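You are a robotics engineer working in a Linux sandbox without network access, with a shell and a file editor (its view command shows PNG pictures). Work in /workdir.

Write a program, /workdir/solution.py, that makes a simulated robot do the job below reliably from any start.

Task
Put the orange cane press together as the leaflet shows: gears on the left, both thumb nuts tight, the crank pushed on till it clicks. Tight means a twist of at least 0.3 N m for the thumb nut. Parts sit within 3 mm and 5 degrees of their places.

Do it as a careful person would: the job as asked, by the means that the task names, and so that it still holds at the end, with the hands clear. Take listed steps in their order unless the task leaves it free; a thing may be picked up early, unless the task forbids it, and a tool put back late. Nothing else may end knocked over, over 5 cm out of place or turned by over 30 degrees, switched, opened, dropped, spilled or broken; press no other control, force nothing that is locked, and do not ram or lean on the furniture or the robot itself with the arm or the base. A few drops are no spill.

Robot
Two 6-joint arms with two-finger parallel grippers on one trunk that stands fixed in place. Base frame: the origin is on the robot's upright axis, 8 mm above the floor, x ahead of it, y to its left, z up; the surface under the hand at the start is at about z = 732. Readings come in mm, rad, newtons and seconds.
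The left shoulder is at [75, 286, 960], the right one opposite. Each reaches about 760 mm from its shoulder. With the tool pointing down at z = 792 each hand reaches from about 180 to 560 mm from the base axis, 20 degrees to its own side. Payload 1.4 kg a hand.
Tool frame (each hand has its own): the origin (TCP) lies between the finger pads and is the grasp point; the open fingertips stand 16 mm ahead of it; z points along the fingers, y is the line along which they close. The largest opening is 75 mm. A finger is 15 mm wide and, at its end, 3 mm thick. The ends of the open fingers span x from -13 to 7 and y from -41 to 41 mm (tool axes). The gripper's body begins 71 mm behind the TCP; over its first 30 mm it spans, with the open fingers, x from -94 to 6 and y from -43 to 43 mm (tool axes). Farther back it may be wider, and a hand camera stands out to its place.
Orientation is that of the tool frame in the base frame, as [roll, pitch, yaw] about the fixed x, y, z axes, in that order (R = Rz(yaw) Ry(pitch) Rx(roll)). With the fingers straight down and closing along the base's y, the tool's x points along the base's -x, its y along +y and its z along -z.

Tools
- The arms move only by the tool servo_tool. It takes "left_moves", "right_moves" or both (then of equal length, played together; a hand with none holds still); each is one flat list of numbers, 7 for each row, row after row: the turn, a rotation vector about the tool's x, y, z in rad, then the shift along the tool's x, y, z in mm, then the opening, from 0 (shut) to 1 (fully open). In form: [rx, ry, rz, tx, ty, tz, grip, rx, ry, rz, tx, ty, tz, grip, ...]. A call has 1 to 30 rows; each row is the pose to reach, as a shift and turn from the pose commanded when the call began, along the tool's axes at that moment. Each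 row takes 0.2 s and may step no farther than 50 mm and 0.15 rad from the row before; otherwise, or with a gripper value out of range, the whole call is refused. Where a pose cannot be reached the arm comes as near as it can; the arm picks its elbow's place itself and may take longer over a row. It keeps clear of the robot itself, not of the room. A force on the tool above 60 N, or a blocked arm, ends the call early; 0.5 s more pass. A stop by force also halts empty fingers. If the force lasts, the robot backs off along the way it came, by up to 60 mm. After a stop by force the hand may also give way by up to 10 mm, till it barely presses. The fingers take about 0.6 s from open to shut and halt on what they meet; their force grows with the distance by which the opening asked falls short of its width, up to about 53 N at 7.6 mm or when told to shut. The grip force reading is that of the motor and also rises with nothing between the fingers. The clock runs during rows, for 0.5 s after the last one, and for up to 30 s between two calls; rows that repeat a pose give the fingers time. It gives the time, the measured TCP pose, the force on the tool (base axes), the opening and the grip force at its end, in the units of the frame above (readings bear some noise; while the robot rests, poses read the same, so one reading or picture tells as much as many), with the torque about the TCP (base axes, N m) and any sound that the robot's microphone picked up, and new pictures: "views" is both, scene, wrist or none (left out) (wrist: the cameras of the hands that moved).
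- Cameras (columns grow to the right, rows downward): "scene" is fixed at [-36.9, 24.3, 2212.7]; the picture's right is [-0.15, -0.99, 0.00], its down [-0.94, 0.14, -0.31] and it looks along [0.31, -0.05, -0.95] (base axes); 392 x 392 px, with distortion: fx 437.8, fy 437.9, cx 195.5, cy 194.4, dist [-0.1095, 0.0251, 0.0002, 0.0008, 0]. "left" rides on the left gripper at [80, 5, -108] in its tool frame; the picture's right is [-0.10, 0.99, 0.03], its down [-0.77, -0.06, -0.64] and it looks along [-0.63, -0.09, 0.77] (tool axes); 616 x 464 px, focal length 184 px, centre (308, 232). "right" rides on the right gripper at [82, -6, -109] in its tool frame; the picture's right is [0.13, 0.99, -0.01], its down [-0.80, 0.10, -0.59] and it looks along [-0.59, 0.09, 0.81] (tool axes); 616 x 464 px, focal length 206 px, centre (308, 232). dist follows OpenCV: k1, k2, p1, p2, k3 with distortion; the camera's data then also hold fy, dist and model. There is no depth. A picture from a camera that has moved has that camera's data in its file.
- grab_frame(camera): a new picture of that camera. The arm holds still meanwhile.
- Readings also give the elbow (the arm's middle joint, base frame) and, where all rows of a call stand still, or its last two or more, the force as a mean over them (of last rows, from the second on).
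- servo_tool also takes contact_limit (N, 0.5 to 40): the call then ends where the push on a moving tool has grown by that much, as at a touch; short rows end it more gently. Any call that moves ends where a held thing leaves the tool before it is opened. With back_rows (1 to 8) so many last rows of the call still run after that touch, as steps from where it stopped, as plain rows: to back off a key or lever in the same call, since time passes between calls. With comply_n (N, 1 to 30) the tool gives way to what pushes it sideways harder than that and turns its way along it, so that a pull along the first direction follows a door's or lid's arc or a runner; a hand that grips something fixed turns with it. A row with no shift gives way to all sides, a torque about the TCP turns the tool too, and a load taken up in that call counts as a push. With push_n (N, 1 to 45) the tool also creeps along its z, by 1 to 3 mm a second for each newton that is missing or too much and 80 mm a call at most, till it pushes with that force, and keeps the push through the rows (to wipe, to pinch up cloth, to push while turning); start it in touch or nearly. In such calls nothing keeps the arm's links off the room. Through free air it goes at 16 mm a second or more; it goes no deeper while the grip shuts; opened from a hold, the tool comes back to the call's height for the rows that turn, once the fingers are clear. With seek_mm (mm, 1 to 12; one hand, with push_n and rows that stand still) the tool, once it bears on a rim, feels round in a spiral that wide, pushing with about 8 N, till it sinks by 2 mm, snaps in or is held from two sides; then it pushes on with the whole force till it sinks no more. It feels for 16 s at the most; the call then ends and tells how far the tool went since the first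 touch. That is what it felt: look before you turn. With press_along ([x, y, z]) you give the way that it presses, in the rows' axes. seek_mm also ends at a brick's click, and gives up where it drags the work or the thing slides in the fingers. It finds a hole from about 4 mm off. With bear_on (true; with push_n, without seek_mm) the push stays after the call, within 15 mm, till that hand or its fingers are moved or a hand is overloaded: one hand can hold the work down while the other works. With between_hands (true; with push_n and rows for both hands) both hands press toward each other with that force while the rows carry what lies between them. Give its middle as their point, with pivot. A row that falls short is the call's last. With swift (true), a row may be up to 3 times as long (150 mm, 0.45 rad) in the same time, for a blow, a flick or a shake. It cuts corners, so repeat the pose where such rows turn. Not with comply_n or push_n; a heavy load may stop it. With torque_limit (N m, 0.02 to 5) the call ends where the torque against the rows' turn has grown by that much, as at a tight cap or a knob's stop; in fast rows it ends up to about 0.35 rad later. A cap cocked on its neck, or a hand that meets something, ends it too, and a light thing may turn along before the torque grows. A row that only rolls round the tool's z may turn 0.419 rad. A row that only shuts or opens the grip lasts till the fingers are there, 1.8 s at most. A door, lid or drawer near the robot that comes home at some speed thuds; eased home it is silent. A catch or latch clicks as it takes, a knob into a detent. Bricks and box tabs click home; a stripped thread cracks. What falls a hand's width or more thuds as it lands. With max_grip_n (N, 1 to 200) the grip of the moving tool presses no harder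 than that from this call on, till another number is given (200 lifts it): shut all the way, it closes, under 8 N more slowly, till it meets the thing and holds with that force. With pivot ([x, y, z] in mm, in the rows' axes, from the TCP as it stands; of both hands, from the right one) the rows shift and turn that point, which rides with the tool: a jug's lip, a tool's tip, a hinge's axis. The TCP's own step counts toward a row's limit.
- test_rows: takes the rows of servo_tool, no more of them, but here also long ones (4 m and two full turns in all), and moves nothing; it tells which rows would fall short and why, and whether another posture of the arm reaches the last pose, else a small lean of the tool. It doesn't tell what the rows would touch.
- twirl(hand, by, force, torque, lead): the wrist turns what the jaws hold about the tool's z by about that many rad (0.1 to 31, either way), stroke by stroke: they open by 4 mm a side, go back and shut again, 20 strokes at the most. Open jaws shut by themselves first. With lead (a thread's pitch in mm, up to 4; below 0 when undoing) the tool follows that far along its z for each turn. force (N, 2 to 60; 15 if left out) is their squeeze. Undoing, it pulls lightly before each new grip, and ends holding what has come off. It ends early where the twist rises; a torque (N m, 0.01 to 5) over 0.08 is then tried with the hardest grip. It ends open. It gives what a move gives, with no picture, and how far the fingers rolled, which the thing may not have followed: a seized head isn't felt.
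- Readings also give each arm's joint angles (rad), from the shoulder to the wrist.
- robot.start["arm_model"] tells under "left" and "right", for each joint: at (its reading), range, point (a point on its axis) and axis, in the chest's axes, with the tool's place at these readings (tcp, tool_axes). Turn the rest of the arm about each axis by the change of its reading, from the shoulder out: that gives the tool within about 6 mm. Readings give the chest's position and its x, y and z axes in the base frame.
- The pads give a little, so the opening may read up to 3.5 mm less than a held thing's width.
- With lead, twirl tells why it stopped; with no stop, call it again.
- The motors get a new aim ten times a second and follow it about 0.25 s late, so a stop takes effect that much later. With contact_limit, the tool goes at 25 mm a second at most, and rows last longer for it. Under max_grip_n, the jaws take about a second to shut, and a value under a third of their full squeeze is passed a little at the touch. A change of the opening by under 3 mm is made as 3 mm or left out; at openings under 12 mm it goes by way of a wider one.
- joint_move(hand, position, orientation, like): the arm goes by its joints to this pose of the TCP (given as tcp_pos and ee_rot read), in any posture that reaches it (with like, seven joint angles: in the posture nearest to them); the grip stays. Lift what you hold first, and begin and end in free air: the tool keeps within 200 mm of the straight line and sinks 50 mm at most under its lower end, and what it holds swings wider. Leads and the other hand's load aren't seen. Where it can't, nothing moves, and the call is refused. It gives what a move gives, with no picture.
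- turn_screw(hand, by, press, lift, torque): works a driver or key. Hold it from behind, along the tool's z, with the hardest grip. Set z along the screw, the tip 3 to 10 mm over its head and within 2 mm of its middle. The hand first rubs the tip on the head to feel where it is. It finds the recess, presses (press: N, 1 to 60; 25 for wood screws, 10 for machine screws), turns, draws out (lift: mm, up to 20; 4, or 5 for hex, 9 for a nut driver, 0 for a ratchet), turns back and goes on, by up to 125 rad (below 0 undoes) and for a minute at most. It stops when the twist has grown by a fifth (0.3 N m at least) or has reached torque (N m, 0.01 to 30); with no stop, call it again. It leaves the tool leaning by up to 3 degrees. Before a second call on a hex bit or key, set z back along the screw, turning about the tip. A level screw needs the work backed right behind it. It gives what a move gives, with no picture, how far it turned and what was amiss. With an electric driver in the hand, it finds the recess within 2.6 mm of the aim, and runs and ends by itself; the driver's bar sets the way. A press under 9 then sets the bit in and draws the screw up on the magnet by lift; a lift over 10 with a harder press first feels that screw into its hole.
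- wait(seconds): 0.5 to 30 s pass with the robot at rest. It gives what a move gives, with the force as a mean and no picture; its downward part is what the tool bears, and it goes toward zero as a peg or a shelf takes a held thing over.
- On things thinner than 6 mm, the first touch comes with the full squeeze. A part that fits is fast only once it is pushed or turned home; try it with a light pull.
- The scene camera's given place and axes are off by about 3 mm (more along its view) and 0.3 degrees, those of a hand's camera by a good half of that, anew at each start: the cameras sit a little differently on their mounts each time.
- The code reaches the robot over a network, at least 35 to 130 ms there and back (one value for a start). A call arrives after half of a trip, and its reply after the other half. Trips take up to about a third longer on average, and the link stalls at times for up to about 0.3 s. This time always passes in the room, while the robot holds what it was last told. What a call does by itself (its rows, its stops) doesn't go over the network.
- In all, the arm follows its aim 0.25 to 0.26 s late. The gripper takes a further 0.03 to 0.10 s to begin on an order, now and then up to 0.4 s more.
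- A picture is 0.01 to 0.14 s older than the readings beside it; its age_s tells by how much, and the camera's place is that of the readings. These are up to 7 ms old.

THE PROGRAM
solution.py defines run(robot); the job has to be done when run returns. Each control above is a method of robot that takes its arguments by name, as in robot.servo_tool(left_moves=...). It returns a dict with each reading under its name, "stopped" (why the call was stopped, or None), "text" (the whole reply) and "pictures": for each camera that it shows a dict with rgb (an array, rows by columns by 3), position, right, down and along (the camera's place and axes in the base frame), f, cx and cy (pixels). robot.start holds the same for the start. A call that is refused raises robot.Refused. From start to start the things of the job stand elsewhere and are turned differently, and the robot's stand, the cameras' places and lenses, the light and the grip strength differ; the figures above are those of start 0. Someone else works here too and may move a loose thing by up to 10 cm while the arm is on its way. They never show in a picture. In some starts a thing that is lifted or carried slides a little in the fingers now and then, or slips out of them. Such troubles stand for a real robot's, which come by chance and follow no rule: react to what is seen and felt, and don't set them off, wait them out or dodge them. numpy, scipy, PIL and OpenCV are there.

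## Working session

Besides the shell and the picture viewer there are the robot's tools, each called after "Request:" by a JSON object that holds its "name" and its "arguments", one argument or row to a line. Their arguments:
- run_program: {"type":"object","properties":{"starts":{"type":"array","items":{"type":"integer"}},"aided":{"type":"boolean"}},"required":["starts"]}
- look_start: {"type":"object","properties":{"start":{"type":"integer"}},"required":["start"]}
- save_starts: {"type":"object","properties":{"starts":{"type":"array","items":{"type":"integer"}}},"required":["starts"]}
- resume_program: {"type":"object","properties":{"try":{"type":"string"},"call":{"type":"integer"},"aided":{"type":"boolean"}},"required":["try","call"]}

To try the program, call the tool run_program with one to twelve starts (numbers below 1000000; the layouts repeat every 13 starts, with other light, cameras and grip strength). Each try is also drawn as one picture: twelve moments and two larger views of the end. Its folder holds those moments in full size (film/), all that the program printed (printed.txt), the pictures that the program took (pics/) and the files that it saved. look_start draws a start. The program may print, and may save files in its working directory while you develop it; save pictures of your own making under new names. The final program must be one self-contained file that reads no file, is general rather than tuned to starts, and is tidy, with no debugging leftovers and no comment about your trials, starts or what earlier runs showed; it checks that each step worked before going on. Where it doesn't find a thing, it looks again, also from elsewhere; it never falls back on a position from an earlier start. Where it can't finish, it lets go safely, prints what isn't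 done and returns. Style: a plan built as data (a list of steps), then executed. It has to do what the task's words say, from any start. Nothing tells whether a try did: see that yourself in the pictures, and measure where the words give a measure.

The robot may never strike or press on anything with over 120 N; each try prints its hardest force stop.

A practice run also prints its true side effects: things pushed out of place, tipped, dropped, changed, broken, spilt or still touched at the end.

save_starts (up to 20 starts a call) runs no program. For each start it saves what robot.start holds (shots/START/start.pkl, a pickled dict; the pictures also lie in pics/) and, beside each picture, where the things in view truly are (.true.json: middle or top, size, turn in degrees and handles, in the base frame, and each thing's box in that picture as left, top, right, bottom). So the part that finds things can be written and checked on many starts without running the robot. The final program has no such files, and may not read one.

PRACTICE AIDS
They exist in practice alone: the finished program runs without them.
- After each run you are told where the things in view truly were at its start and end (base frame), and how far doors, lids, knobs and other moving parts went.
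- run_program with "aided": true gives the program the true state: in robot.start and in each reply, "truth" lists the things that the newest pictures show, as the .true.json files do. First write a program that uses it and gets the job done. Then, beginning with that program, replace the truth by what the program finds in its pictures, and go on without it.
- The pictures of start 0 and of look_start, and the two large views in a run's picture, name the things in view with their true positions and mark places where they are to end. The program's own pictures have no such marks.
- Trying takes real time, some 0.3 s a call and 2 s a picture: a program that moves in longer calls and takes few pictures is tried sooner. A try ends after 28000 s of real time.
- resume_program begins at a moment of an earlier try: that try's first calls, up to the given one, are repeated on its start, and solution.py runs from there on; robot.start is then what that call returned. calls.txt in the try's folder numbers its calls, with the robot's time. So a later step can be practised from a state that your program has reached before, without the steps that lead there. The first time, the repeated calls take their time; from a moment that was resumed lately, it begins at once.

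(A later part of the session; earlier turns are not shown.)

```bash
cd /workdir && cat src/p5*.py src/p6*.py
```

```text
# ----------------------------------------------------------------------------------- the filter

class Unknown:
    """A vector or a pose that the filter estimates."""

    def __init__(self, value):
        self.value = np.array(value, float)
        self.size = 6 if self.value.ndim == 2 else len(self.value)

    def changed(self, by):
        return self.value @ twist(by) if self.value.ndim == 2 else self.value + by


def spread(*sigmas):
    return np.diag(np.square(np.hstack(sigmas), dtype=float))


def twist_spread(mm, rad, about=np.eye(4)):
    """Covariance of a twist whose standard deviations are given in the frame `about`."""
    R = about[:3, :3]
    carry = np.block([[R, np.cross(origin(about), R.T).T], [np.zeros((3, 3)), R]])
    return carry @ spread(np.ones(3) * mm, np.ones(3) * rad) @ carry.T


class Filter:
    """A Kalman filter over a changing set of unknowns."""

    def __init__(self):
        self.owners = []
        self.covariance = np.zeros((0, 0))

    def rows(self, unknown):
        return np.array([owner is unknown for owner in self.owners])

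    def add(self, value, covariance, like=None, likeness=0.0):
        """A new unknown; with `like`, it is that share of another one plus noise of the covariance."""
        unknown = Unknown(value)
        grow = np.eye(len(self.owners) + unknown.size, len(self.owners))
        if like is not None:
            grow[len(self.owners):, self.rows(like)] = likeness * np.eye(unknown.size)
        self.covariance = grow @ self.covariance @ grow.T
        self.owners += [unknown] * unknown.size
        self.loosen(unknown, covariance)
        return unknown

    def remove(self, unknown):
        kept = ~self.rows(unknown)
        self.covariance = self.covariance[np.ix_(kept, kept)]
        self.owners = [owner for owner in self.owners if owner is not unknown]

    def loosen(self, unknown, covariance):
        rows = self.rows(unknown)
        self.covariance[np.ix_(rows, rows)] += covariance

    def reset(self, unknown, value, covariance):
        rows = self.rows(unknown)
        unknown.value = value
        self.covariance[rows] = self.covariance[:, rows] = 0
        self.loosen(unknown, covariance)

    def slope(self, measure, unknowns):
        """How a measure changes with all that is estimated, given the unknowns it depends on."""
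        level = measure()
        slope = np.zeros((len(level), len(self.owners)))
        for unknown in set(unknowns):
            value = unknown.value
            for column, step in zip(np.flatnonzero(self.rows(unknown)), 1e-5 * np.eye(unknown.size)):
                unknown.value = unknown.changed(step)
                slope[:, column] = (measure() - level) / 1e-5
                unknown.value = value
        return slope

    def learn(self, slope, prior, change, posterior):
        """Takes in that a measure with this prior covariance was found changed, with that posterior."""
        gain = self.covariance @ slope.T @ inv(prior)
        self.covariance -= gain @ (prior - posterior) @ gain.T
        self.covariance = (self.covariance + self.covariance.T) / 2
        for unknown in set(self.owners):
            unknown.value = unknown.changed((gain @ change)[self.rows(unknown)])


class Thing:
    """A thing on its carrier: the table, the frame or a hand."""

    def __init__(self, kind, carrier, place):
        self.kind, self.carrier, self.place = kind, carrier, place
        self.fitted = False

    def pose(self):
        return self.carrier.pose() @ self.place.value

    def unknowns(self):
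        return self.carrier.unknowns() + [self.place]


class Table:
    def __init__(self, belief):
        self.height = belief.add([738.0], spread(10))

    def pose(self):
        return shift(z=self.height.value[0])

    def unknowns(self):
        return [self.height]


def camera_pose(picture):
    T = shift(*picture["position"])
    u, _, vt = np.linalg.svd(np.array([picture["right"], picture["down"], picture["along"]]).T)
    T[:3, :3] = u @ vt
    return T


def gravity_load(q):
    """The joints' loads by the arm's own weight, in proportion."""
    slope = q[..., 1] + q[..., 2] - math.pi / 2
    wrist = 1.25 * np.cos(slope + q[..., 3]) * (0.074 + 0.06 * np.sin(q[..., 4]))
    elbow = wrist + 0.55 * np.cos(slope) + 0.135 * np.sin(slope)
    return np.stack(np.broadcast_arrays(0, elbow + 1.05 * np.sin(q[..., 1]), elbow, wrist, 0, 0), -1)


class Arm:
    """Where an arm truly is, given its readings: the joints are off, sag, and the tool sits askew.

    What that leaves unexplained is `stray`; it holds near the pose of the last picture and fades with the way.
    """
    STRAY = twist_spread(1.0, 0.3 * DEG)

    def __init__(self, side, belief, reading, picture):
        self.side, self.belief = side, belief
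        self.take(reading)
        self.offsets = belief.add(np.zeros(6), spread([0.025] * 6))
        self.sag = belief.add(np.zeros(6), spread(0, 0.015, 0.015, 0.03, 0, 0))
        self.skew = belief.add(np.eye(4), twist_spread(2, 0.035))
        self.lens = lens = inv(forward(side, self.q)) @ camera_pose(picture)
        self.bracket = belief.add(lens, twist_spread(1.3, 0.2 * DEG))
        self.stray, self.stray_q, self.old_strays = belief.add(np.zeros(6), self.STRAY), self.q, []
        stalk_end = apply(lens, box(5, 5, (-18, -8)))
        self.camera_shape = dark_shape(8, apply(lens, box(13, 13, (-24, 1))), np.vstack([stalk_end, box((-20, -15), 5, (-123, -112))]))

    def take(self, reading):
        T = shift(*reading[self.side + "_tcp_pos"])
        T[:3, :3] = Rotation.from_euler("xyz", reading[self.side + "_ee_rot"]).as_matrix()
        self.q = inverse(self.side, T)
        self.width = reading[self.side + "_gripper_width"]
        self.force = np.array(reading[self.side + "_wrist_force"])
        self.moment = np.array(reading[self.side + "_moment"])

    def likeness(self, q):
        return np.exp(-norm((q - self.stray_q) * (1, 1, 1, 0.5, 0.5, 0.3)) / 0.5)

    def true_joints(self, q):
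        return q + self.offsets.value + self.sag.value * gravity_load(q)

    def tool_error(self, q):
        return self.skew.value @ twist(self.likeness(q)[..., None] * self.stray.value)

    def pose(self, q=None):
        q = self.q if q is None else q
        return forward(self.side, self.true_joints(q)) @ self.tool_error(q)

    def joints(self, T, rounds=3):
        """The readings at which the tool truly has the pose T."""
        q = inverse(self.side, T)
        for _ in range(rounds):
            q = inverse(self.side, T @ inv(self.tool_error(q))) + q - self.true_joints(q)
        return q

    def unknowns(self):
        return [self.offsets, self.sag, self.skew, self.stray]

    def bodies(self, q, width):
        tool = self.pose(q)
        return [(gripper_shape(round(width)), tool), (self.camera_shape, tool),
                *zip(LINK_SHAPES, links(self.side, self.true_joints(q)))]

    def forget_views(self):
        while self.old_strays:
            self.belief.remove(self.old_strays.pop())

    def view(self, picture, other):
        """The view of a picture that this hand's camera has just taken."""
        self.q = inverse(self.side, camera_pose(picture) @ inv(self.lens))
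        self.old_strays.append(self.stray)
        q, width, q_other, width_other = self.q, self.width, other.q, other.width
        likeness = min(self.likeness(q), 0.97)
        stray = self.belief.add(likeness * self.stray.value, (1 - likeness**2) * self.STRAY, self.stray, likeness)
        self.stray, self.stray_q = stray, q

        def tool():
            return forward(self.side, self.true_joints(q)) @ self.skew.value @ twist(stray.value)

        def blockers():
            others = [(shape, T, 8) for shape, T in other.bodies(q_other, width_other)]
            return [(gripper_shape(round(width)), tool(), 1.5), (SHELF, np.eye(4), 5)] + others

        return View(picture, lambda: tool() @ self.bracket.value, self.unknowns() + [self.bracket], blockers)
# ------------------------------------------------------------------------------------ the world

UNSEEN, LIKELY, SURE = -1.0, 0.36, 0.55
CELL = 4
AREA_X, AREA_Y = np.meshgrid(np.arange(120, 1040, CELL), np.arange(-700, 700, CELL), indexing="ij")
TABLE_MIDDLE = dark_shape(50, box((260, 760), 480, (-1, 0)))


def depth_in(region):
    """How far each cell lies inside the region."""
    return CELL * cv2.distanceTransform(region.astype(np.uint8), cv2.DIST_L2, 5)


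def stencil(points):
    """A filter that answers where the plan of these points is filled and its surroundings are not."""
    half = int(np.abs(points[:, :2]).max() / CELL) + 7
    cells = np.round(points[:, 1::-1] / CELL).astype(np.int32) + half
    filled = np.zeros((2 * half + 1,) * 2)
    filled[cells[:, 1], cells[:, 0]] = 1
    around = np.abs(depth_in(1 - cv2.fillConvexPoly(0 * filled, cv2.convexHull(cells), 1)) - 14) < 7
    return filled / filled.sum() - 0.8 * around / around.sum()


class World:
    """All that is known of the table, the things on it and the arms."""

    def __init__(self, belief, arms, scene_picture):
        self.belief, self.arms = belief, arms
        self.table = Table(belief)
        self.size = belief.add([1.0], spread(0.04))
        self.scene_camera = belief.add(camera_pose(scene_picture), twist_spread((2.5, 2.5, 5), 0.3 * DEG))
        self.things, self.frame = [], None
        self.table_top = np.ones(AREA_X.shape, np.uint8)

    @property
    def scale(self):
        return self.size.value[0]

    def sized(self, T, power=1):
        """A pose of the design at the size of this press."""
        return scaling(self.scale**power) @ T @ scaling(self.scale**-power)

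    def resize(self, kind):
        return scaling(self.scale if kind.scaled else 1)

    def body(self, thing):
        return thing.pose() @ self.resize(thing.kind)

    def scene_view(self, picture):
        stances = [(arm, arm.q, arm.width) for arm in self.arms]

        def blockers():
            return [(SHELF, np.eye(4), 5)] + [(shape, T, 10) for arm, q, width in stances for shape, T in arm.bodies(q, width)]

        return self.coloured(View(picture, lambda: self.scene_camera.value, [self.scene_camera], blockers))

    def hand_view(self, arm, picture):
        return self.coloured(arm.view(picture, next(other for other in self.arms if other is not arm)))

    def coloured(self, view):
        view.learn_colours(view.cover([(TABLE_MIDDLE, self.table.pose())]) & self.open_pixels(view))
        return view

    def open_pixels(self, view):
        """The pixels that neither the robot nor a known thing fills."""
        bodies = [body[:2] for body in view.blockers()] + [(thing.kind.bulk, self.body(thing)) for thing in self.things]
        return 1 - cv2.dilate(view.cover(bodies), np.ones((3, 3)))

    def blockers(self, view, subject):
        return view.blockers() + [(thing.kind.shape, self.body(thing), 0.3) for thing in self.things if thing is not subject]

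    def observe(self, view, thing, least=LIKELY):
        """Fits a thing to a view and gives the fit's rating. Learns from the fit if it is at least that good."""
        def in_camera():
            return inv(view.pose()) @ thing.pose()

        shape, C, resize = thing.kind.shape, in_camera(), scaling(self.scale)
        bodies = [(blocker, inv(view.pose()) @ T, margin) for blocker, T, margin in self.blockers(view, thing)]
        outline = Outline(view, shape, C @ resize, bodies, 250)
        if outline.share(C @ resize) < 0.12:
            return UNSEEN
        slope = self.belief.slope(lambda: np.r_[untwist(inv(C) @ in_camera()), math.log(self.scale)],
                                  view.unknowns + thing.unknowns() + [self.size])
        prior = slope @ self.belief.covariance @ slope.T + spread([0.1 + 0.15 / outline.pixels_per_mm] * 3,
                                                                  [0.15 / shape.radius] * 3, 0.3 / shape.radius / outline.pixels_per_mm)
        rough = search(lambda v, mm: outline.rate(C @ twist(v) @ resize, blur_for(mm * outline.pixels_per_mm)),
                       prior[:6, :6], shape.radius)
        edges = Outline(view, shape, C @ twist(rough) @ resize, bodies, 900).edges * np.array([self.scale] * 2 + [1] * 3)[:, None]
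        if len(edges) < 12:
            return UNSEEN
        change, posterior = fit_edges(view, edges, C, np.r_[rough, 0], prior)
        fitted = C @ twist(change[:6]) @ scaling(self.scale * (1 + change[6]))
        outline = Outline(view, shape, fitted, bodies, 400)
        if change @ inv(prior) @ change > 60 or not outline.share(fitted):
            return 0.0
        rating = outline.verdict(fitted)
        if rating >= least:
            self.belief.learn(slope, prior, change, posterior)
        return rating

    def top_view(self, views, masks, colour, height):
        """How much the views agree that the colour is there, for each cell at a height over the table."""
        cells = np.dstack([AREA_X, AREA_Y, np.full(AREA_X.shape, height)])
        total, count = 0.0, 0.3
        for view, mask in zip(views, masks):
            points = apply(inv(view.pose()) @ self.table.pose(), cells)
            uv = view.project(points)
            seen = sample(mask, uv) * (points[..., 2] > 50)
            total += seen * (1 - view.colour("table", uv) if colour == "other" else 1 + view.colour(colour, uv)) / 2
            count += seen
        return total / count

    def find_table_top(self, views):
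        """The table top is the largest patch of its grey with the gaps closed; the leaflet hides a corner."""
        grey = self.top_view(views, [self.open_pixels(view) for view in views], "table", 0) > 0.45
        grey = cv2.morphologyEx(grey.astype(np.uint8), cv2.MORPH_OPEN, np.ones((7, 7)))
        _, patches, sizes, _ = cv2.connectedComponentsWithStats(grey)
        largest = (patches == 1 + sizes[1:, cv2.CC_STAT_AREA].argmax()).astype(np.uint8)
        hull = cv2.fillConvexPoly(0 * largest, cv2.convexHull(cv2.findNonZero(largest)), 1)
        self.table_top = (depth_in(depth_in(1 - largest) < 150) > 160) & hull
        self.discover(views, LEAFLET, (depth_in(1 - self.table_top) > 40) & (AREA_X > origin(self.frame.pose())[0]))

    def likely_places(self, views, masks, kind, region, rests):
        """(merit, pose) pairs at which the plan of a thing matches the top views, best first."""
        found = []
        for rest in map(self.sized, rests):
            shape, T = kind.shape, rest @ self.resize(kind)
            points, _, colours = shape.faces
            layers = [("other", shape.skin)] + [(name, points[colours == name]) for name in np.setdiff1d(colours, PLAIN)]
            layers = [(name, apply(T, points)[apply(T, points)[:, 2] < 60]) for name, points in layers]
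            tops = [self.top_view(views, masks, name, points[:, 2].mean()) for name, points in layers]
            for yaw in np.arange(0, max(kind.period, 0.1), 15 * DEG) - kind.period / 2:
                merit = region * np.mean([cv2.filter2D(top, -1, stencil(apply(turn("z", yaw), points)))
                                          for top, (_, points) in zip(tops, layers)], 0)
                for _ in range(3):
                    i = np.unravel_index(merit.argmax(), merit.shape)
                    found.append((merit[i], shift(AREA_X[i], AREA_Y[i]) @ turn("z", yaw) @ rest))
                    merit[np.hypot(AREA_X - AREA_X[i], AREA_Y - AREA_Y[i]) < 30] = 0
        found.sort(key=lambda pair: -pair[0])
        return [pair for pair in found[:24] if pair[0] > max(0.6 * found[0][0], 0.05)]

    def rater(self, views, masks, kind, T):
        """A function that rates twists of the pose T, about the table's axes, in all views."""
        shape, resize, seen = kind.shape, self.resize(kind), []
        for view, mask in zip(views, masks):
            to_camera = inv(view.pose()) @ self.table.pose()
            middle = apply(to_camera @ T, [shape.centre])
            if middle[0, 2] > 50 and (shape.radius > 150 or view.contains(view.project(middle))[0]):
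                outline = Outline(view, shape, to_camera @ T @ resize, (), 100, mask)
                seen.append((outline, to_camera @ shift(*origin(T)), min(1, 2 * outline.pixels_per_mm)))
        rest = shift(*-origin(T)) @ T @ resize
        whole = 0.3 + sum(weight * (0.25 + 0.75 * outline.share(C @ rest)) for outline, C, weight in seen)

        def rate(twists, mm):
            return sum((weight * outline.rate(C @ twist(twists) @ rest, blur_for(mm * outline.pixels_per_mm))
                        for outline, C, weight in seen), np.zeros(len(twists))) / whole

        return rate

    def best_place(self, views, kind, region, rests):
        """The rating and the pose of what looks most like a thing of this kind that isn't known yet."""
        masks = [self.open_pixels(view) for view in views]
        slack = 3 + 0.04 * kind.shape.radius
        best, place = -1, None
        for merit, T in self.likely_places(views, masks, kind, region, rests):
            T = displaced(T, search(self.rater(views, masks, kind, T), spread(slack, slack, 0, 0, 0, 0.1), kind.shape.radius, 60))
            rating = merit / 2 + self.rater(views, masks, kind, T)(np.zeros((1, 6)), 0)[0]
            if rating > best:
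                best, place = rating, T
        return best, place

    def discover(self, views, kind, region, rests=None):
        rating, place = self.best_place(views, kind, region, rests or kind.rests)
        if rating <= 0.2:
            return None
        thing = Thing(kind, self.table, self.belief.add(place, self.lying(place)))
        thing.rating = rating
        self.things.append(thing)
        return thing

    def confirm(self, view, thing):
        """Looks for a thing at its place and, if in doubt, around it. Gives the rating of the better find."""
        belief, kind, old = self.belief, thing.kind, thing.place.value
        belief.loosen(thing.place, self.lying(old, 3, 0.08))
        stayed = self.observe(view, thing, SURE)
        if stayed >= SURE:
            return stayed
        self.things.remove(thing)
        near = np.hypot(AREA_X - old[0, 3], AREA_Y - old[1, 3]) < 130
        places = [self.best_place([view], kind, near, [rest])[1] for rest in kind.rests + kind.falls]
        self.things.append(thing)

        def tried(place, least=np.inf):
            belief.reset(thing.place, place, self.lying(place))
            return self.observe(view, thing, least)

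        ratings, places = zip((stayed + 0.06, old), *[(tried(place), place) for place in places if place is not None])
        return tried(places[np.argmax(ratings)], LIKELY)

    def forget(self, thing):
        self.things.remove(thing)
        self.belief.remove(thing.place)

    def hand_over(self, thing, carrier, place, covariance):
        thing.carrier = carrier
        self.belief.reset(thing.place, place, covariance)

    def find(self, kind):
        return [thing for thing in self.things if thing.kind is kind]

    def find_rest(self, views):
        """The rollers hide most of their rest, so it is looked for beside each of them."""
        masks = [self.open_pixels(view) for view in views]
        places = [roller.place.value @ shift(side * REST_SPACING, 0, -roller.place.value[2, 3])
                  for roller in self.find(GREEN) + self.find(BLUE) for side in (-1, 1)]
        if places:
            place = max(places, key=lambda T: self.rater(views, masks, REST, T)(np.zeros((1, 6)), 8)[0])
            self.things.append(Thing(REST, self.table, self.belief.add(place, self.lying(place))))

    @staticmethod
    def lying(T, mm=5.0, rad=0.12):
        """Covariance of a thing that lies on the table at about the pose T."""
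        return twist_spread((mm, mm, 0.2 + 0.04 * T[2, 3]), (0.003, 0.003, rad), inv(T) @ shift(*origin(T)))
```

```bash
cd /workdir && cat src/p7*.py src/p8*.py
```

```text
# ------------------------------------------------------------------------------- moving a hand

FULL_OPENING = 75
LIGHT_TOUCH = 11
LEVERS = np.array([450, 450, 350, 250, 200, 130])
STIFFNESS = 1000 * np.array([80, 80, 80, 10, 10, 10])
ROWS_LATE = np.array([0.3, 0.3, 0.3, 1, 1, 1])
USUAL_DRAG = DEG * np.array([[-0.45, -1.25, -0.9, -0.72, -0.6, -0.6], [0.36, 1.15, 1.1, 0.65, 0.52, 0.52]])
JOINT_SETS = np.array(list(itertools.product((0.0, 1.0), repeat=6)))[1:]


class Setback(Exception):
    """Something did not go as meant; the step goes on from how things are now."""


def tolerance(x, y, z, degrees):
    return np.r_[x, y, z, np.ones(3) * degrees * DEG]


def paced(waypoints, mm):
    """Rows along joint waypoints that start and end gently, about `mm` apart."""
    q = np.array(waypoints)
    along = np.r_[0, np.cumsum(norm(np.diff(q, axis=0) * LEVERS))]
    at = along[-1] * (1 - np.cos(np.linspace(0, math.pi, math.ceil(along[-1] / mm) + 2)[1:])) / 2
    return np.stack([np.interp(at, along, joint) for joint in q.T], 1)


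class Hand(Arm):
    """Drives an arm. A joint stirs only once its aim leads by its drag (backwards, forwards).

    That drag and the `weight` of the load, which hangs at `load_point` in the tool frame, are learnt.
    """

    def __init__(self, robot, side, belief):
        super().__init__(side, belief, robot.start, robot.start["pictures"][side])
        self.robot, self.aim, self.opening = robot, self.q, self.width
        self.drag = USUAL_DRAG.copy()
        self.bear(0.0)

    def bear(self, weight, point=(0, 0, 0)):
        self.weight, self.weight_variance, self.load_point = weight, (0.5 * weight)**2, shift(*point)

    def picture(self):
        return self.robot.grab_frame(camera=self.side)["pictures"][self.side]

    def rest_here(self):
        """Sets the aim to where the arm is, so that it is known again."""
        self.aim = self.q
        T = forward(self.side, self.q)
        with contextlib.suppress(self.robot.Refused):
            self.take(self.robot.joint_move(hand=self.side, position=origin(T).tolist(),
                                            orientation=Rotation.from_matrix(T[:3, :3]).as_euler("xyz").tolist()))

    def play(self, aims, openings=None, **limits):
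        """Plays rows of joint aims and openings in mm. Tells whether they ran through without meeting a limit."""
        aims = np.clip(aims, np.maximum(JOINT_LOW, (-9, -9, STRETCHED + 0.03, -9, -9, -9)), JOINT_HIGH)
        openings = np.clip(np.broadcast_to(self.opening if openings is None else openings, len(aims)), 0, FULL_OPENING)
        for first in range(0, len(aims), 30):
            chunk, grip = aims[first:first + 30], openings[first:first + 30]
            rows = untwist(inv(forward(self.side, self.aim)) @ forward(self.side, chunk))
            moves = np.c_[rows[:, 3:], rows[:, :3], grip / FULL_OPENING].ravel().tolist()
            reply = self.robot.servo_tool(**{self.side + "_moves": moves}, **(limits or {"swift": True}))
            self.take(reply)
            self.aim, self.opening = chunk[-1], grip[-1]
            if reply["stopped"] or "out of reach" in reply["text"]:
                self.rest_here()
                if limits:
                    return False
                raise Setback(f"the {self.side} arm stopped short: {reply['stopped'] or 'out of reach'}")
        return True

    def bend(self, q, force, point):
        """The lead of the aims at which a point that rides with the tool exerts a force."""
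        return force @ jacobian(self.side, q, point)[:3] / STIFFNESS

    def band(self, q):
        """The leads between which the joints stick. Their drag grows as the arm reaches out."""
        growth = 1 + np.array([0, 0.5, 0.3, 0.45, 0, 0]) * (gravity_load(q)[1] - 0.95)
        return self.drag * growth + self.bend(q, self.weight * Z, self.load_point)

    def lead(self, q, direction=0.0):
        """How far the aims should lead for joints that move this way (-1 to 1)."""
        back, forth = self.band(q)
        return (back + forth) / 2 + 0.46 * (forth - back) * direction

    def grip(self, opening):
        self.play([self.q + self.lead(self.q)] * 3, opening)

    def release(self, spare):
        """Opens the fingers by that much, and takes the aims back just as the load goes."""
        laden = self.q + self.lead(self.q)
        self.bear(0.0)
        self.play([laden] + [self.q + self.lead(self.q)] * 3, self.width + spare)

    def aims(self, path):
        steps = np.diff([self.q, *path, path[-1]], axis=0)
        leads = [self.lead(q, np.tanh(step / (0.005 * DEG))) for q, step in zip(path, steps)]
        return path + leads + ROWS_LATE * np.vstack([(steps[:-2] + steps[1:-1]) / 2, np.zeros(6)])

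    def glide(self, waypoints, mm=35, opening=None):
        self.play(self.aims(paced([self.q, *waypoints], mm)), opening)

    def weigh(self, before):
        """Learns the weight of the load from how the joints trail after a move through free air."""
        moved = np.abs(self.q - before) > DEG
        surplus = (self.aim - self.q - self.lead(self.q, 1.08 * np.sign(self.q - before)))[moved]
        slope = self.bend(self.q, Z, self.load_point)[moved]
        self.weight_variance /= 1 + self.weight_variance * slope @ slope / (0.3 * DEG)**2
        self.weight += self.weight_variance * slope @ surplus / (0.3 * DEG)**2

    def line(self, *poses):
        """Joint waypoints for straight ways between tool poses."""
        return list(self.joints(np.vstack([between(A, B, 8) for A, B in zip(poses, poses[1:])])))

    def slide(self, *poses, mm=12):
        self.glide(self.line(self.pose(), *poses), mm)

    def feel(self, poses):
        """Follows tool poses row by row, but stops at a light touch."""
        return self.play(self.aims(self.joints(np.array(poses))), contact_limit=LIGHT_TOUCH)

    def arc(self, direction, point):
        """The one of the two shoulder joints that moves a point most nearly this way, as joint turns and way for each mm."""
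        motion = jacobian(self.side, self.q, point)[:3, :2].T
        joint = np.abs(unit(motion) @ direction).argmax()
        return np.eye(6)[joint] / (motion[joint] @ direction), motion[joint] / (motion[joint] @ direction)

    def swing(self, turns):
        """Turns joints slowly while the others stick, which is the truest move the arm can make."""
        return self.play(self.aims(np.linspace(self.q, self.q + turns, 9)[1:]), contact_limit=LIGHT_TOUCH)

    def pulse(self, turns):
        """Turns some joints a little by a short push past their drag."""
        q, direction = self.q, np.sign(turns)
        which, yielding = ((direction > 0).astype(int), np.arange(6)), np.array([0.6, 1.3, 1.2, 0.8, 0.5, 0.5])
        push = q + np.where(direction, self.band(q)[which] + turns / yielding, self.lead(q))
        self.play([push, push, q + turns + self.lead(q)])
        gone = (self.q - q) * direction
        missing = (np.abs(turns) - gone) / yielding * np.where(gone > 0.04 * DEG, 0.6, 1.0)
        self.drag[which] += direction * np.clip(missing, -0.4 * DEG, 0.3 * DEG)

    def settle(self, goal, within, point=np.eye(4), axes=np.eye(4), tries=8):
        """Brings a frame that rides with the tool to a goal, within a tolerance along the given axes."""
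        weigh = np.kron(np.eye(2), inv(axes[:3, :3])) / within[:, None]
        for left in range(tries, -1, -1):
            error = weigh @ difference(goal, self.pose() @ point)
            if np.abs(error).max() < 1 or not left:
                return np.abs(error).max()
            J = weigh @ jacobian(self.side, self.q, point)
            used = J.T * JOINT_SETS[:, :, None]
            turns = np.linalg.solve(used @ used.swapaxes(1, 2) + spread(0.15 * norm(J.T)), used @ error[:, None])[..., 0]
            scatter = JOINT_SETS * norm(J.T) * np.hypot(DEG * np.array([0.05, 0.08, 0.08, 0.06, 0.05, 0.05]), 0.15 * turns)
            self.pulse(np.clip(turns[np.hypot(norm(turns @ J.T - error), norm(scatter)).argmin()], -2 * DEG, 2 * DEG))
# ------------------------------------------------------------------------------------- planning

FAR = 25
HAND_OVER_COST = 4.0
PARKED = (-70, 290, 1040, 15)


def stance(side, inwards, radius, height, tilt):
    """Joint angles for a tool place that is given round the arm's own base, in degrees and mm."""
    azimuth = SIDES[side] * inwards * DEG
    x, y, _ = arm_base(side) + radius * turn("z", azimuth)[:3, 0]
    return inverse(side, tool_pose((x, y, height), azimuth, tilt * DEG))


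def gap(a, A, b, B):
    """The clearance between two shapes at their poses, up to FAR."""
    least = FAR
    for shape, other, T in ((a, b, inv(B) @ A), (b, a, inv(A) @ B)):
        points = apply(T, shape.skin)
        points = points[((points > other.low - FAR) & (points < other.high + FAR)).all(1)]
        if len(points):
            least = min(least, other.distance(points).min())
    return least


def cheapest(costs, toll, patience=40, best=np.inf):
    """The least sum of cost and toll below `best`, and its index. Tolls are never negative and dear to work out."""
    choice = None
    for flat in np.argsort(costs, axis=None)[:patience]:
        index = np.unravel_index(flat, costs.shape)
        if costs[index] >= best:
            break
        total = costs[index] + toll(*index)
        if total < best:
            best, choice = total, index
    return best, choice


def raised(T, way):
    return shift(*np.moveaxis(way, -1, 0)) @ T


def way_out(tool, length=60):
    """The way by which a tool leaves a thing on the table: half upwards, half backwards."""
    return length * unit(Z - tool[..., :3, 2])


class Room:
    """What an arm has to keep clear of while the other one is parked."""

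    def __init__(self, world, hand, ignored=None):
        self.hand, self.floor, self.tolls = hand, origin(world.table.pose())[2], {}
        self.load = [(thing.kind.bulk, inv(hand.pose()) @ world.body(thing)) for thing in world.things if thing.carrier is hand]
        self.obstacles = [(SHELF, np.eye(4))] + [(thing.kind.bulk, world.body(thing)) for thing in world.things
                                                 if thing.carrier is not hand and thing is not ignored]
        self.obstacles += [body for arm in world.arms if arm is not hand for body in arm.bodies(stance(arm.side, *PARKED), FULL_OPENING)]
        corners = [apply(T, shape.corners) for shape, T in self.obstacles]
        self.low, self.high = np.array([c.min(0) for c in corners]), np.array([c.max(0) for c in corners])

    def clearance(self, bodies):
        """The least gap between these bodies and any obstacle, and their height over the table."""
        least, lowest = FAR, np.inf
        for shape, T in bodies:
            corners = apply(T, shape.corners)
            lowest = min(lowest, corners[:, 2].min())
            for i in np.flatnonzero(((corners.max(0) > self.low - FAR) & (corners.min(0) < self.high + FAR)).all(1)):
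                if least > 0:
                    least = min(least, gap(shape, T, *self.obstacles[i]))
        return least, lowest - self.floor

    def strain(self, tools, ways):
        """The cost of standing at these tool poses and at the ends of their ways; infinite out of reach."""
        hand, ways = self.hand, np.broadcast_to(ways, origin(tools).shape)
        cost = np.full(tools.shape[:-2], np.inf)
        lens = origin(tools @ hand.bracket.value)
        able = (tools[..., 2, 2] < -0.3) & (lens[..., 2] > self.floor + 22) & (norm(origin(tools) - arm_base(hand.side)) < 770)
        if able.any():
            spare = np.minimum(*(leeway(hand.joints(T, 1)) for T in (tools[able], raised(tools[able], ways[able]))))
            cost[able] = np.where(spare > 0.035, 0.06 / spare, np.inf) + 14 * (1 + tools[able][:, 2, 2])**2
        return cost

    def crowding(self, tool, way, opening):
        """The cost of how close the arm comes to things on a straight way; infinite if it touches."""
        key = np.r_[tool[:3, :3].ravel() * 50, origin(tool), way, opening].round().astype(int).tobytes()
        if key not in self.tolls:
            least = FAR
            for q in self.hand.joints(raised(tool, way * np.linspace(0, 1, 2 + int(norm(way) / 25))[:, None])):
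                if least > 1:
                    clear, height = self.clearance(self.hand.bodies(q, opening))
                    least = min(least, clear, 4 * height)
            self.tolls[key] = 8 / min(least, 12) - 8 / 12 if least > 1 else np.inf
        return self.tolls[key]

    def freedom(self, q, opening):
        tool = self.hand.pose(q)
        clear, height = self.clearance(self.hand.bodies(q, opening) + [(shape, tool @ T) for shape, T in self.load])
        return min(clear, height / 3)

    def escapes(self, q):
        """Postures above or behind q, for a route to pass."""
        T = forward(self.hand.side, q)
        near = [q] + [inverse(self.hand.side, raised(T, way)) for way in (50 * Z, 110 * Z, -60 * T[:3, 2], -130 * T[:3, 2])]
        found = np.array([p - (0, lift, 0, 0, 0, 0) for p in near for lift in (0, 0.12, 0.3, 0.55)])[1:]
        return found[leeway(found) > 0.02]

    def route(self, goal, opening):
        """Joint waypoints from where the arm is to the goal, clear of everything."""
        ends = np.array([self.hand.q, goal])
        nodes = np.vstack([ends, *map(self.escapes, ends)])
        at_ends = np.array([self.freedom(q, opening) for q in ends])

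        def passable(q):
            allowed = (np.minimum(at_ends - 1.5, 0.7 * at_ends) + 0.1 * norm((q - ends) * LEVERS)).min()
            return self.freedom(q, opening) > min(allowed, FAR - 3)

        nodes = nodes[[passable(q) for q in nodes]]
        lengths = norm((nodes[:, None] - nodes) * LEVERS) + 20
        tested = set()
        while True:
            total, before = dijkstra(lengths, indices=1, return_predecessors=True)
            if np.isinf(total[0]):
                raise Setback("there is no clear way for the arm")
            way = [0]
            while way[-1] != 1:
                a, b = way[-1], before[way[-1]]
                if (a, b) not in tested and not all(map(passable, np.linspace(nodes[a], nodes[b], 2 + int(lengths[a, b] / 22))[1:-1])):
                    lengths[a, b] = lengths[b, a] = np.inf
                    break
                tested.add((a, b))
                way.append(b)
            else:
                return nodes[way[1:]]


class Planner:
    """Chooses hands, grips and, where need be, places to set a thing down on its way to a step's seat."""

    def __init__(self, world, step):
        self.world, self.step = world, step
        poses, widths, self.grip_costs = map(np.array, zip(*step.kind.grips))
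        self.grips, self.widths = world.sized(poses), widths * world.scale
        self.seat_costs = None

    def seats(self):
        """Poses at which the thing may be let go, the ways out from them, and what each costs."""
        step, frame = self.step, self.world.frame.pose()
        ways = (step.entry + step.hover - step.drops)[:, None] * self.world.scale * (frame[:3, :3] @ step.direction)
        return frame @ self.world.sized(step.releases), ways, step.drops / 20

    def best_seat(self, room, grip, width):
        poses, ways, costs = self.seats()
        tools = poses @ grip
        cost, choice = cheapest(costs + room.strain(tools, ways), lambda i: room.crowding(tools[i], ways[i], width + 6))
        return cost, choice

    def spots(self, thing):
        """Poses on bare table in front of the robot, and what each costs."""
        world, kind = self.world, thing.kind
        bare = world.table_top.copy()
        for other in world.things:
            if other is not thing:
                plan = (apply(world.body(other), other.kind.bulk.corners)[:, 1::-1] - (AREA_Y[0, 0], AREA_X[0, 0])) / CELL
                cv2.fillConvexPoly(bare, cv2.convexHull(plan.round().astype(np.int32)), 0)
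        spare = depth_in(bare) - kind.shape.radius
        costs = np.where((spare > 8) & (AREA_X > 270) & (AREA_X < 620) & (np.abs(AREA_Y) < 450), 25 / np.clip(spare, 1, 70), np.inf)
        costs += np.hypot(AREA_X - 380, AREA_Y / 2) / 400
        rests = kind.falls if kind in (GREEN, BLUE) else kind.rests
        yaws = turn("z", np.arange(0, 2 * math.pi, 30 * DEG))
        poses, prices = [], []
        while np.isfinite(costs.min()) and len(poses) < 30 * len(rests):
            i = np.unravel_index(costs.argmin(), costs.shape)
            for rest in map(world.sized, rests):
                middle = apply(rest, [kind.shape.centre])[0]
                poses.append(world.table.pose() @ shift(AREA_X[i], AREA_Y[i]) @ yaws @ shift(*-middle[:2]) @ rest)
                prices.append([costs[i]] * len(yaws))
            costs[np.hypot(AREA_X - AREA_X[i], AREA_Y - AREA_Y[i]) < 60] = np.inf
        return np.reshape(poses, (-1, 4, 4)), np.ravel(prices)

    def prospects(self, thing):
        """What it will cost to finish from each hand's grips, and from each spot on the table by each of them."""
        rooms = [Room(self.world, hand, thing) for hand in self.world.arms]
        if self.seat_costs is None:
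            self.seat_costs = np.array([[self.best_seat(room, *grip)[0] for grip in zip(self.grips, self.widths)] for room in rooms])
        spots, prices = self.spots(thing)
        tools = spots[:, None] @ self.grips
        strains = np.array([room.strain(tools, 45 * Z) for room in rooms])
        held = self.seat_costs
        for _ in range(3):
            lying = (prices + HAND_OVER_COST)[:, None] + strains + (self.grip_costs + held)[:, None]
            held = np.minimum(self.seat_costs, (strains + lying.min((0, 2))[:, None]).min(1, initial=np.inf))
        return held, spots, lying

    def cheapest_pick(self, costs, pose, rooms, patience):
        tools = pose @ self.grips
        return cheapest(costs, lambda h, g: rooms[h].crowding(tools[g], way_out(tools[g]), self.opening(g)), patience)

    def opening(self, grip):
        return min(self.widths[grip] + 18, FULL_OPENING)

    def best_grip(self, thing, favourite=None):
        """The hand and the number of the grip by which to pick the thing up, or None."""
        rooms = [Room(self.world, hand) for hand in self.world.arms]
        tools = thing.pose() @ self.grips
        ways = way_out(tools)
        costs = self.prospects(thing)[0] + self.grip_costs + [room.strain(tools, ways) + (room.hand is not favourite) / 2 for room in rooms]
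        cost, choice = self.cheapest_pick(costs, thing.pose(), rooms, 300)
        self.cost = cost
        return None if choice is None else (self.world.arms[choice[0]], choice[1])

    def best_place(self, thing):
        """Where the hand that holds the thing should put it: the number of a release, or else a pose on the table."""
        hand, grip = thing.carrier, inv(thing.place.value)
        room = Room(self.world, hand)
        seat_cost, seat = self.best_seat(room, grip, hand.width)
        _, spots, lying = self.prospects(thing)
        tools = spots @ grip
        rooms, hoped = [Room(self.world, arm, thing) for arm in self.world.arms], np.minimum(lying.min((0, 2)), 99)

        def toll(i):
            crowding = room.crowding(tools[i], way_out(tools[i]), hand.width + 18)
            return crowding if np.isinf(crowding) else crowding + min(self.cheapest_pick(lying[:, i], spots[i], rooms, 12)[0], 99) - hoped[i]

        _, choice = cheapest(hoped + room.strain(tools, 45 * Z), toll, 150, seat_cost - 2)
        if seat is None and choice is None:
            raise Setback(f"there is no place to put the {thing.kind.name}")
        return (seat[0], None) if choice is None else (None, spots[choice])
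```

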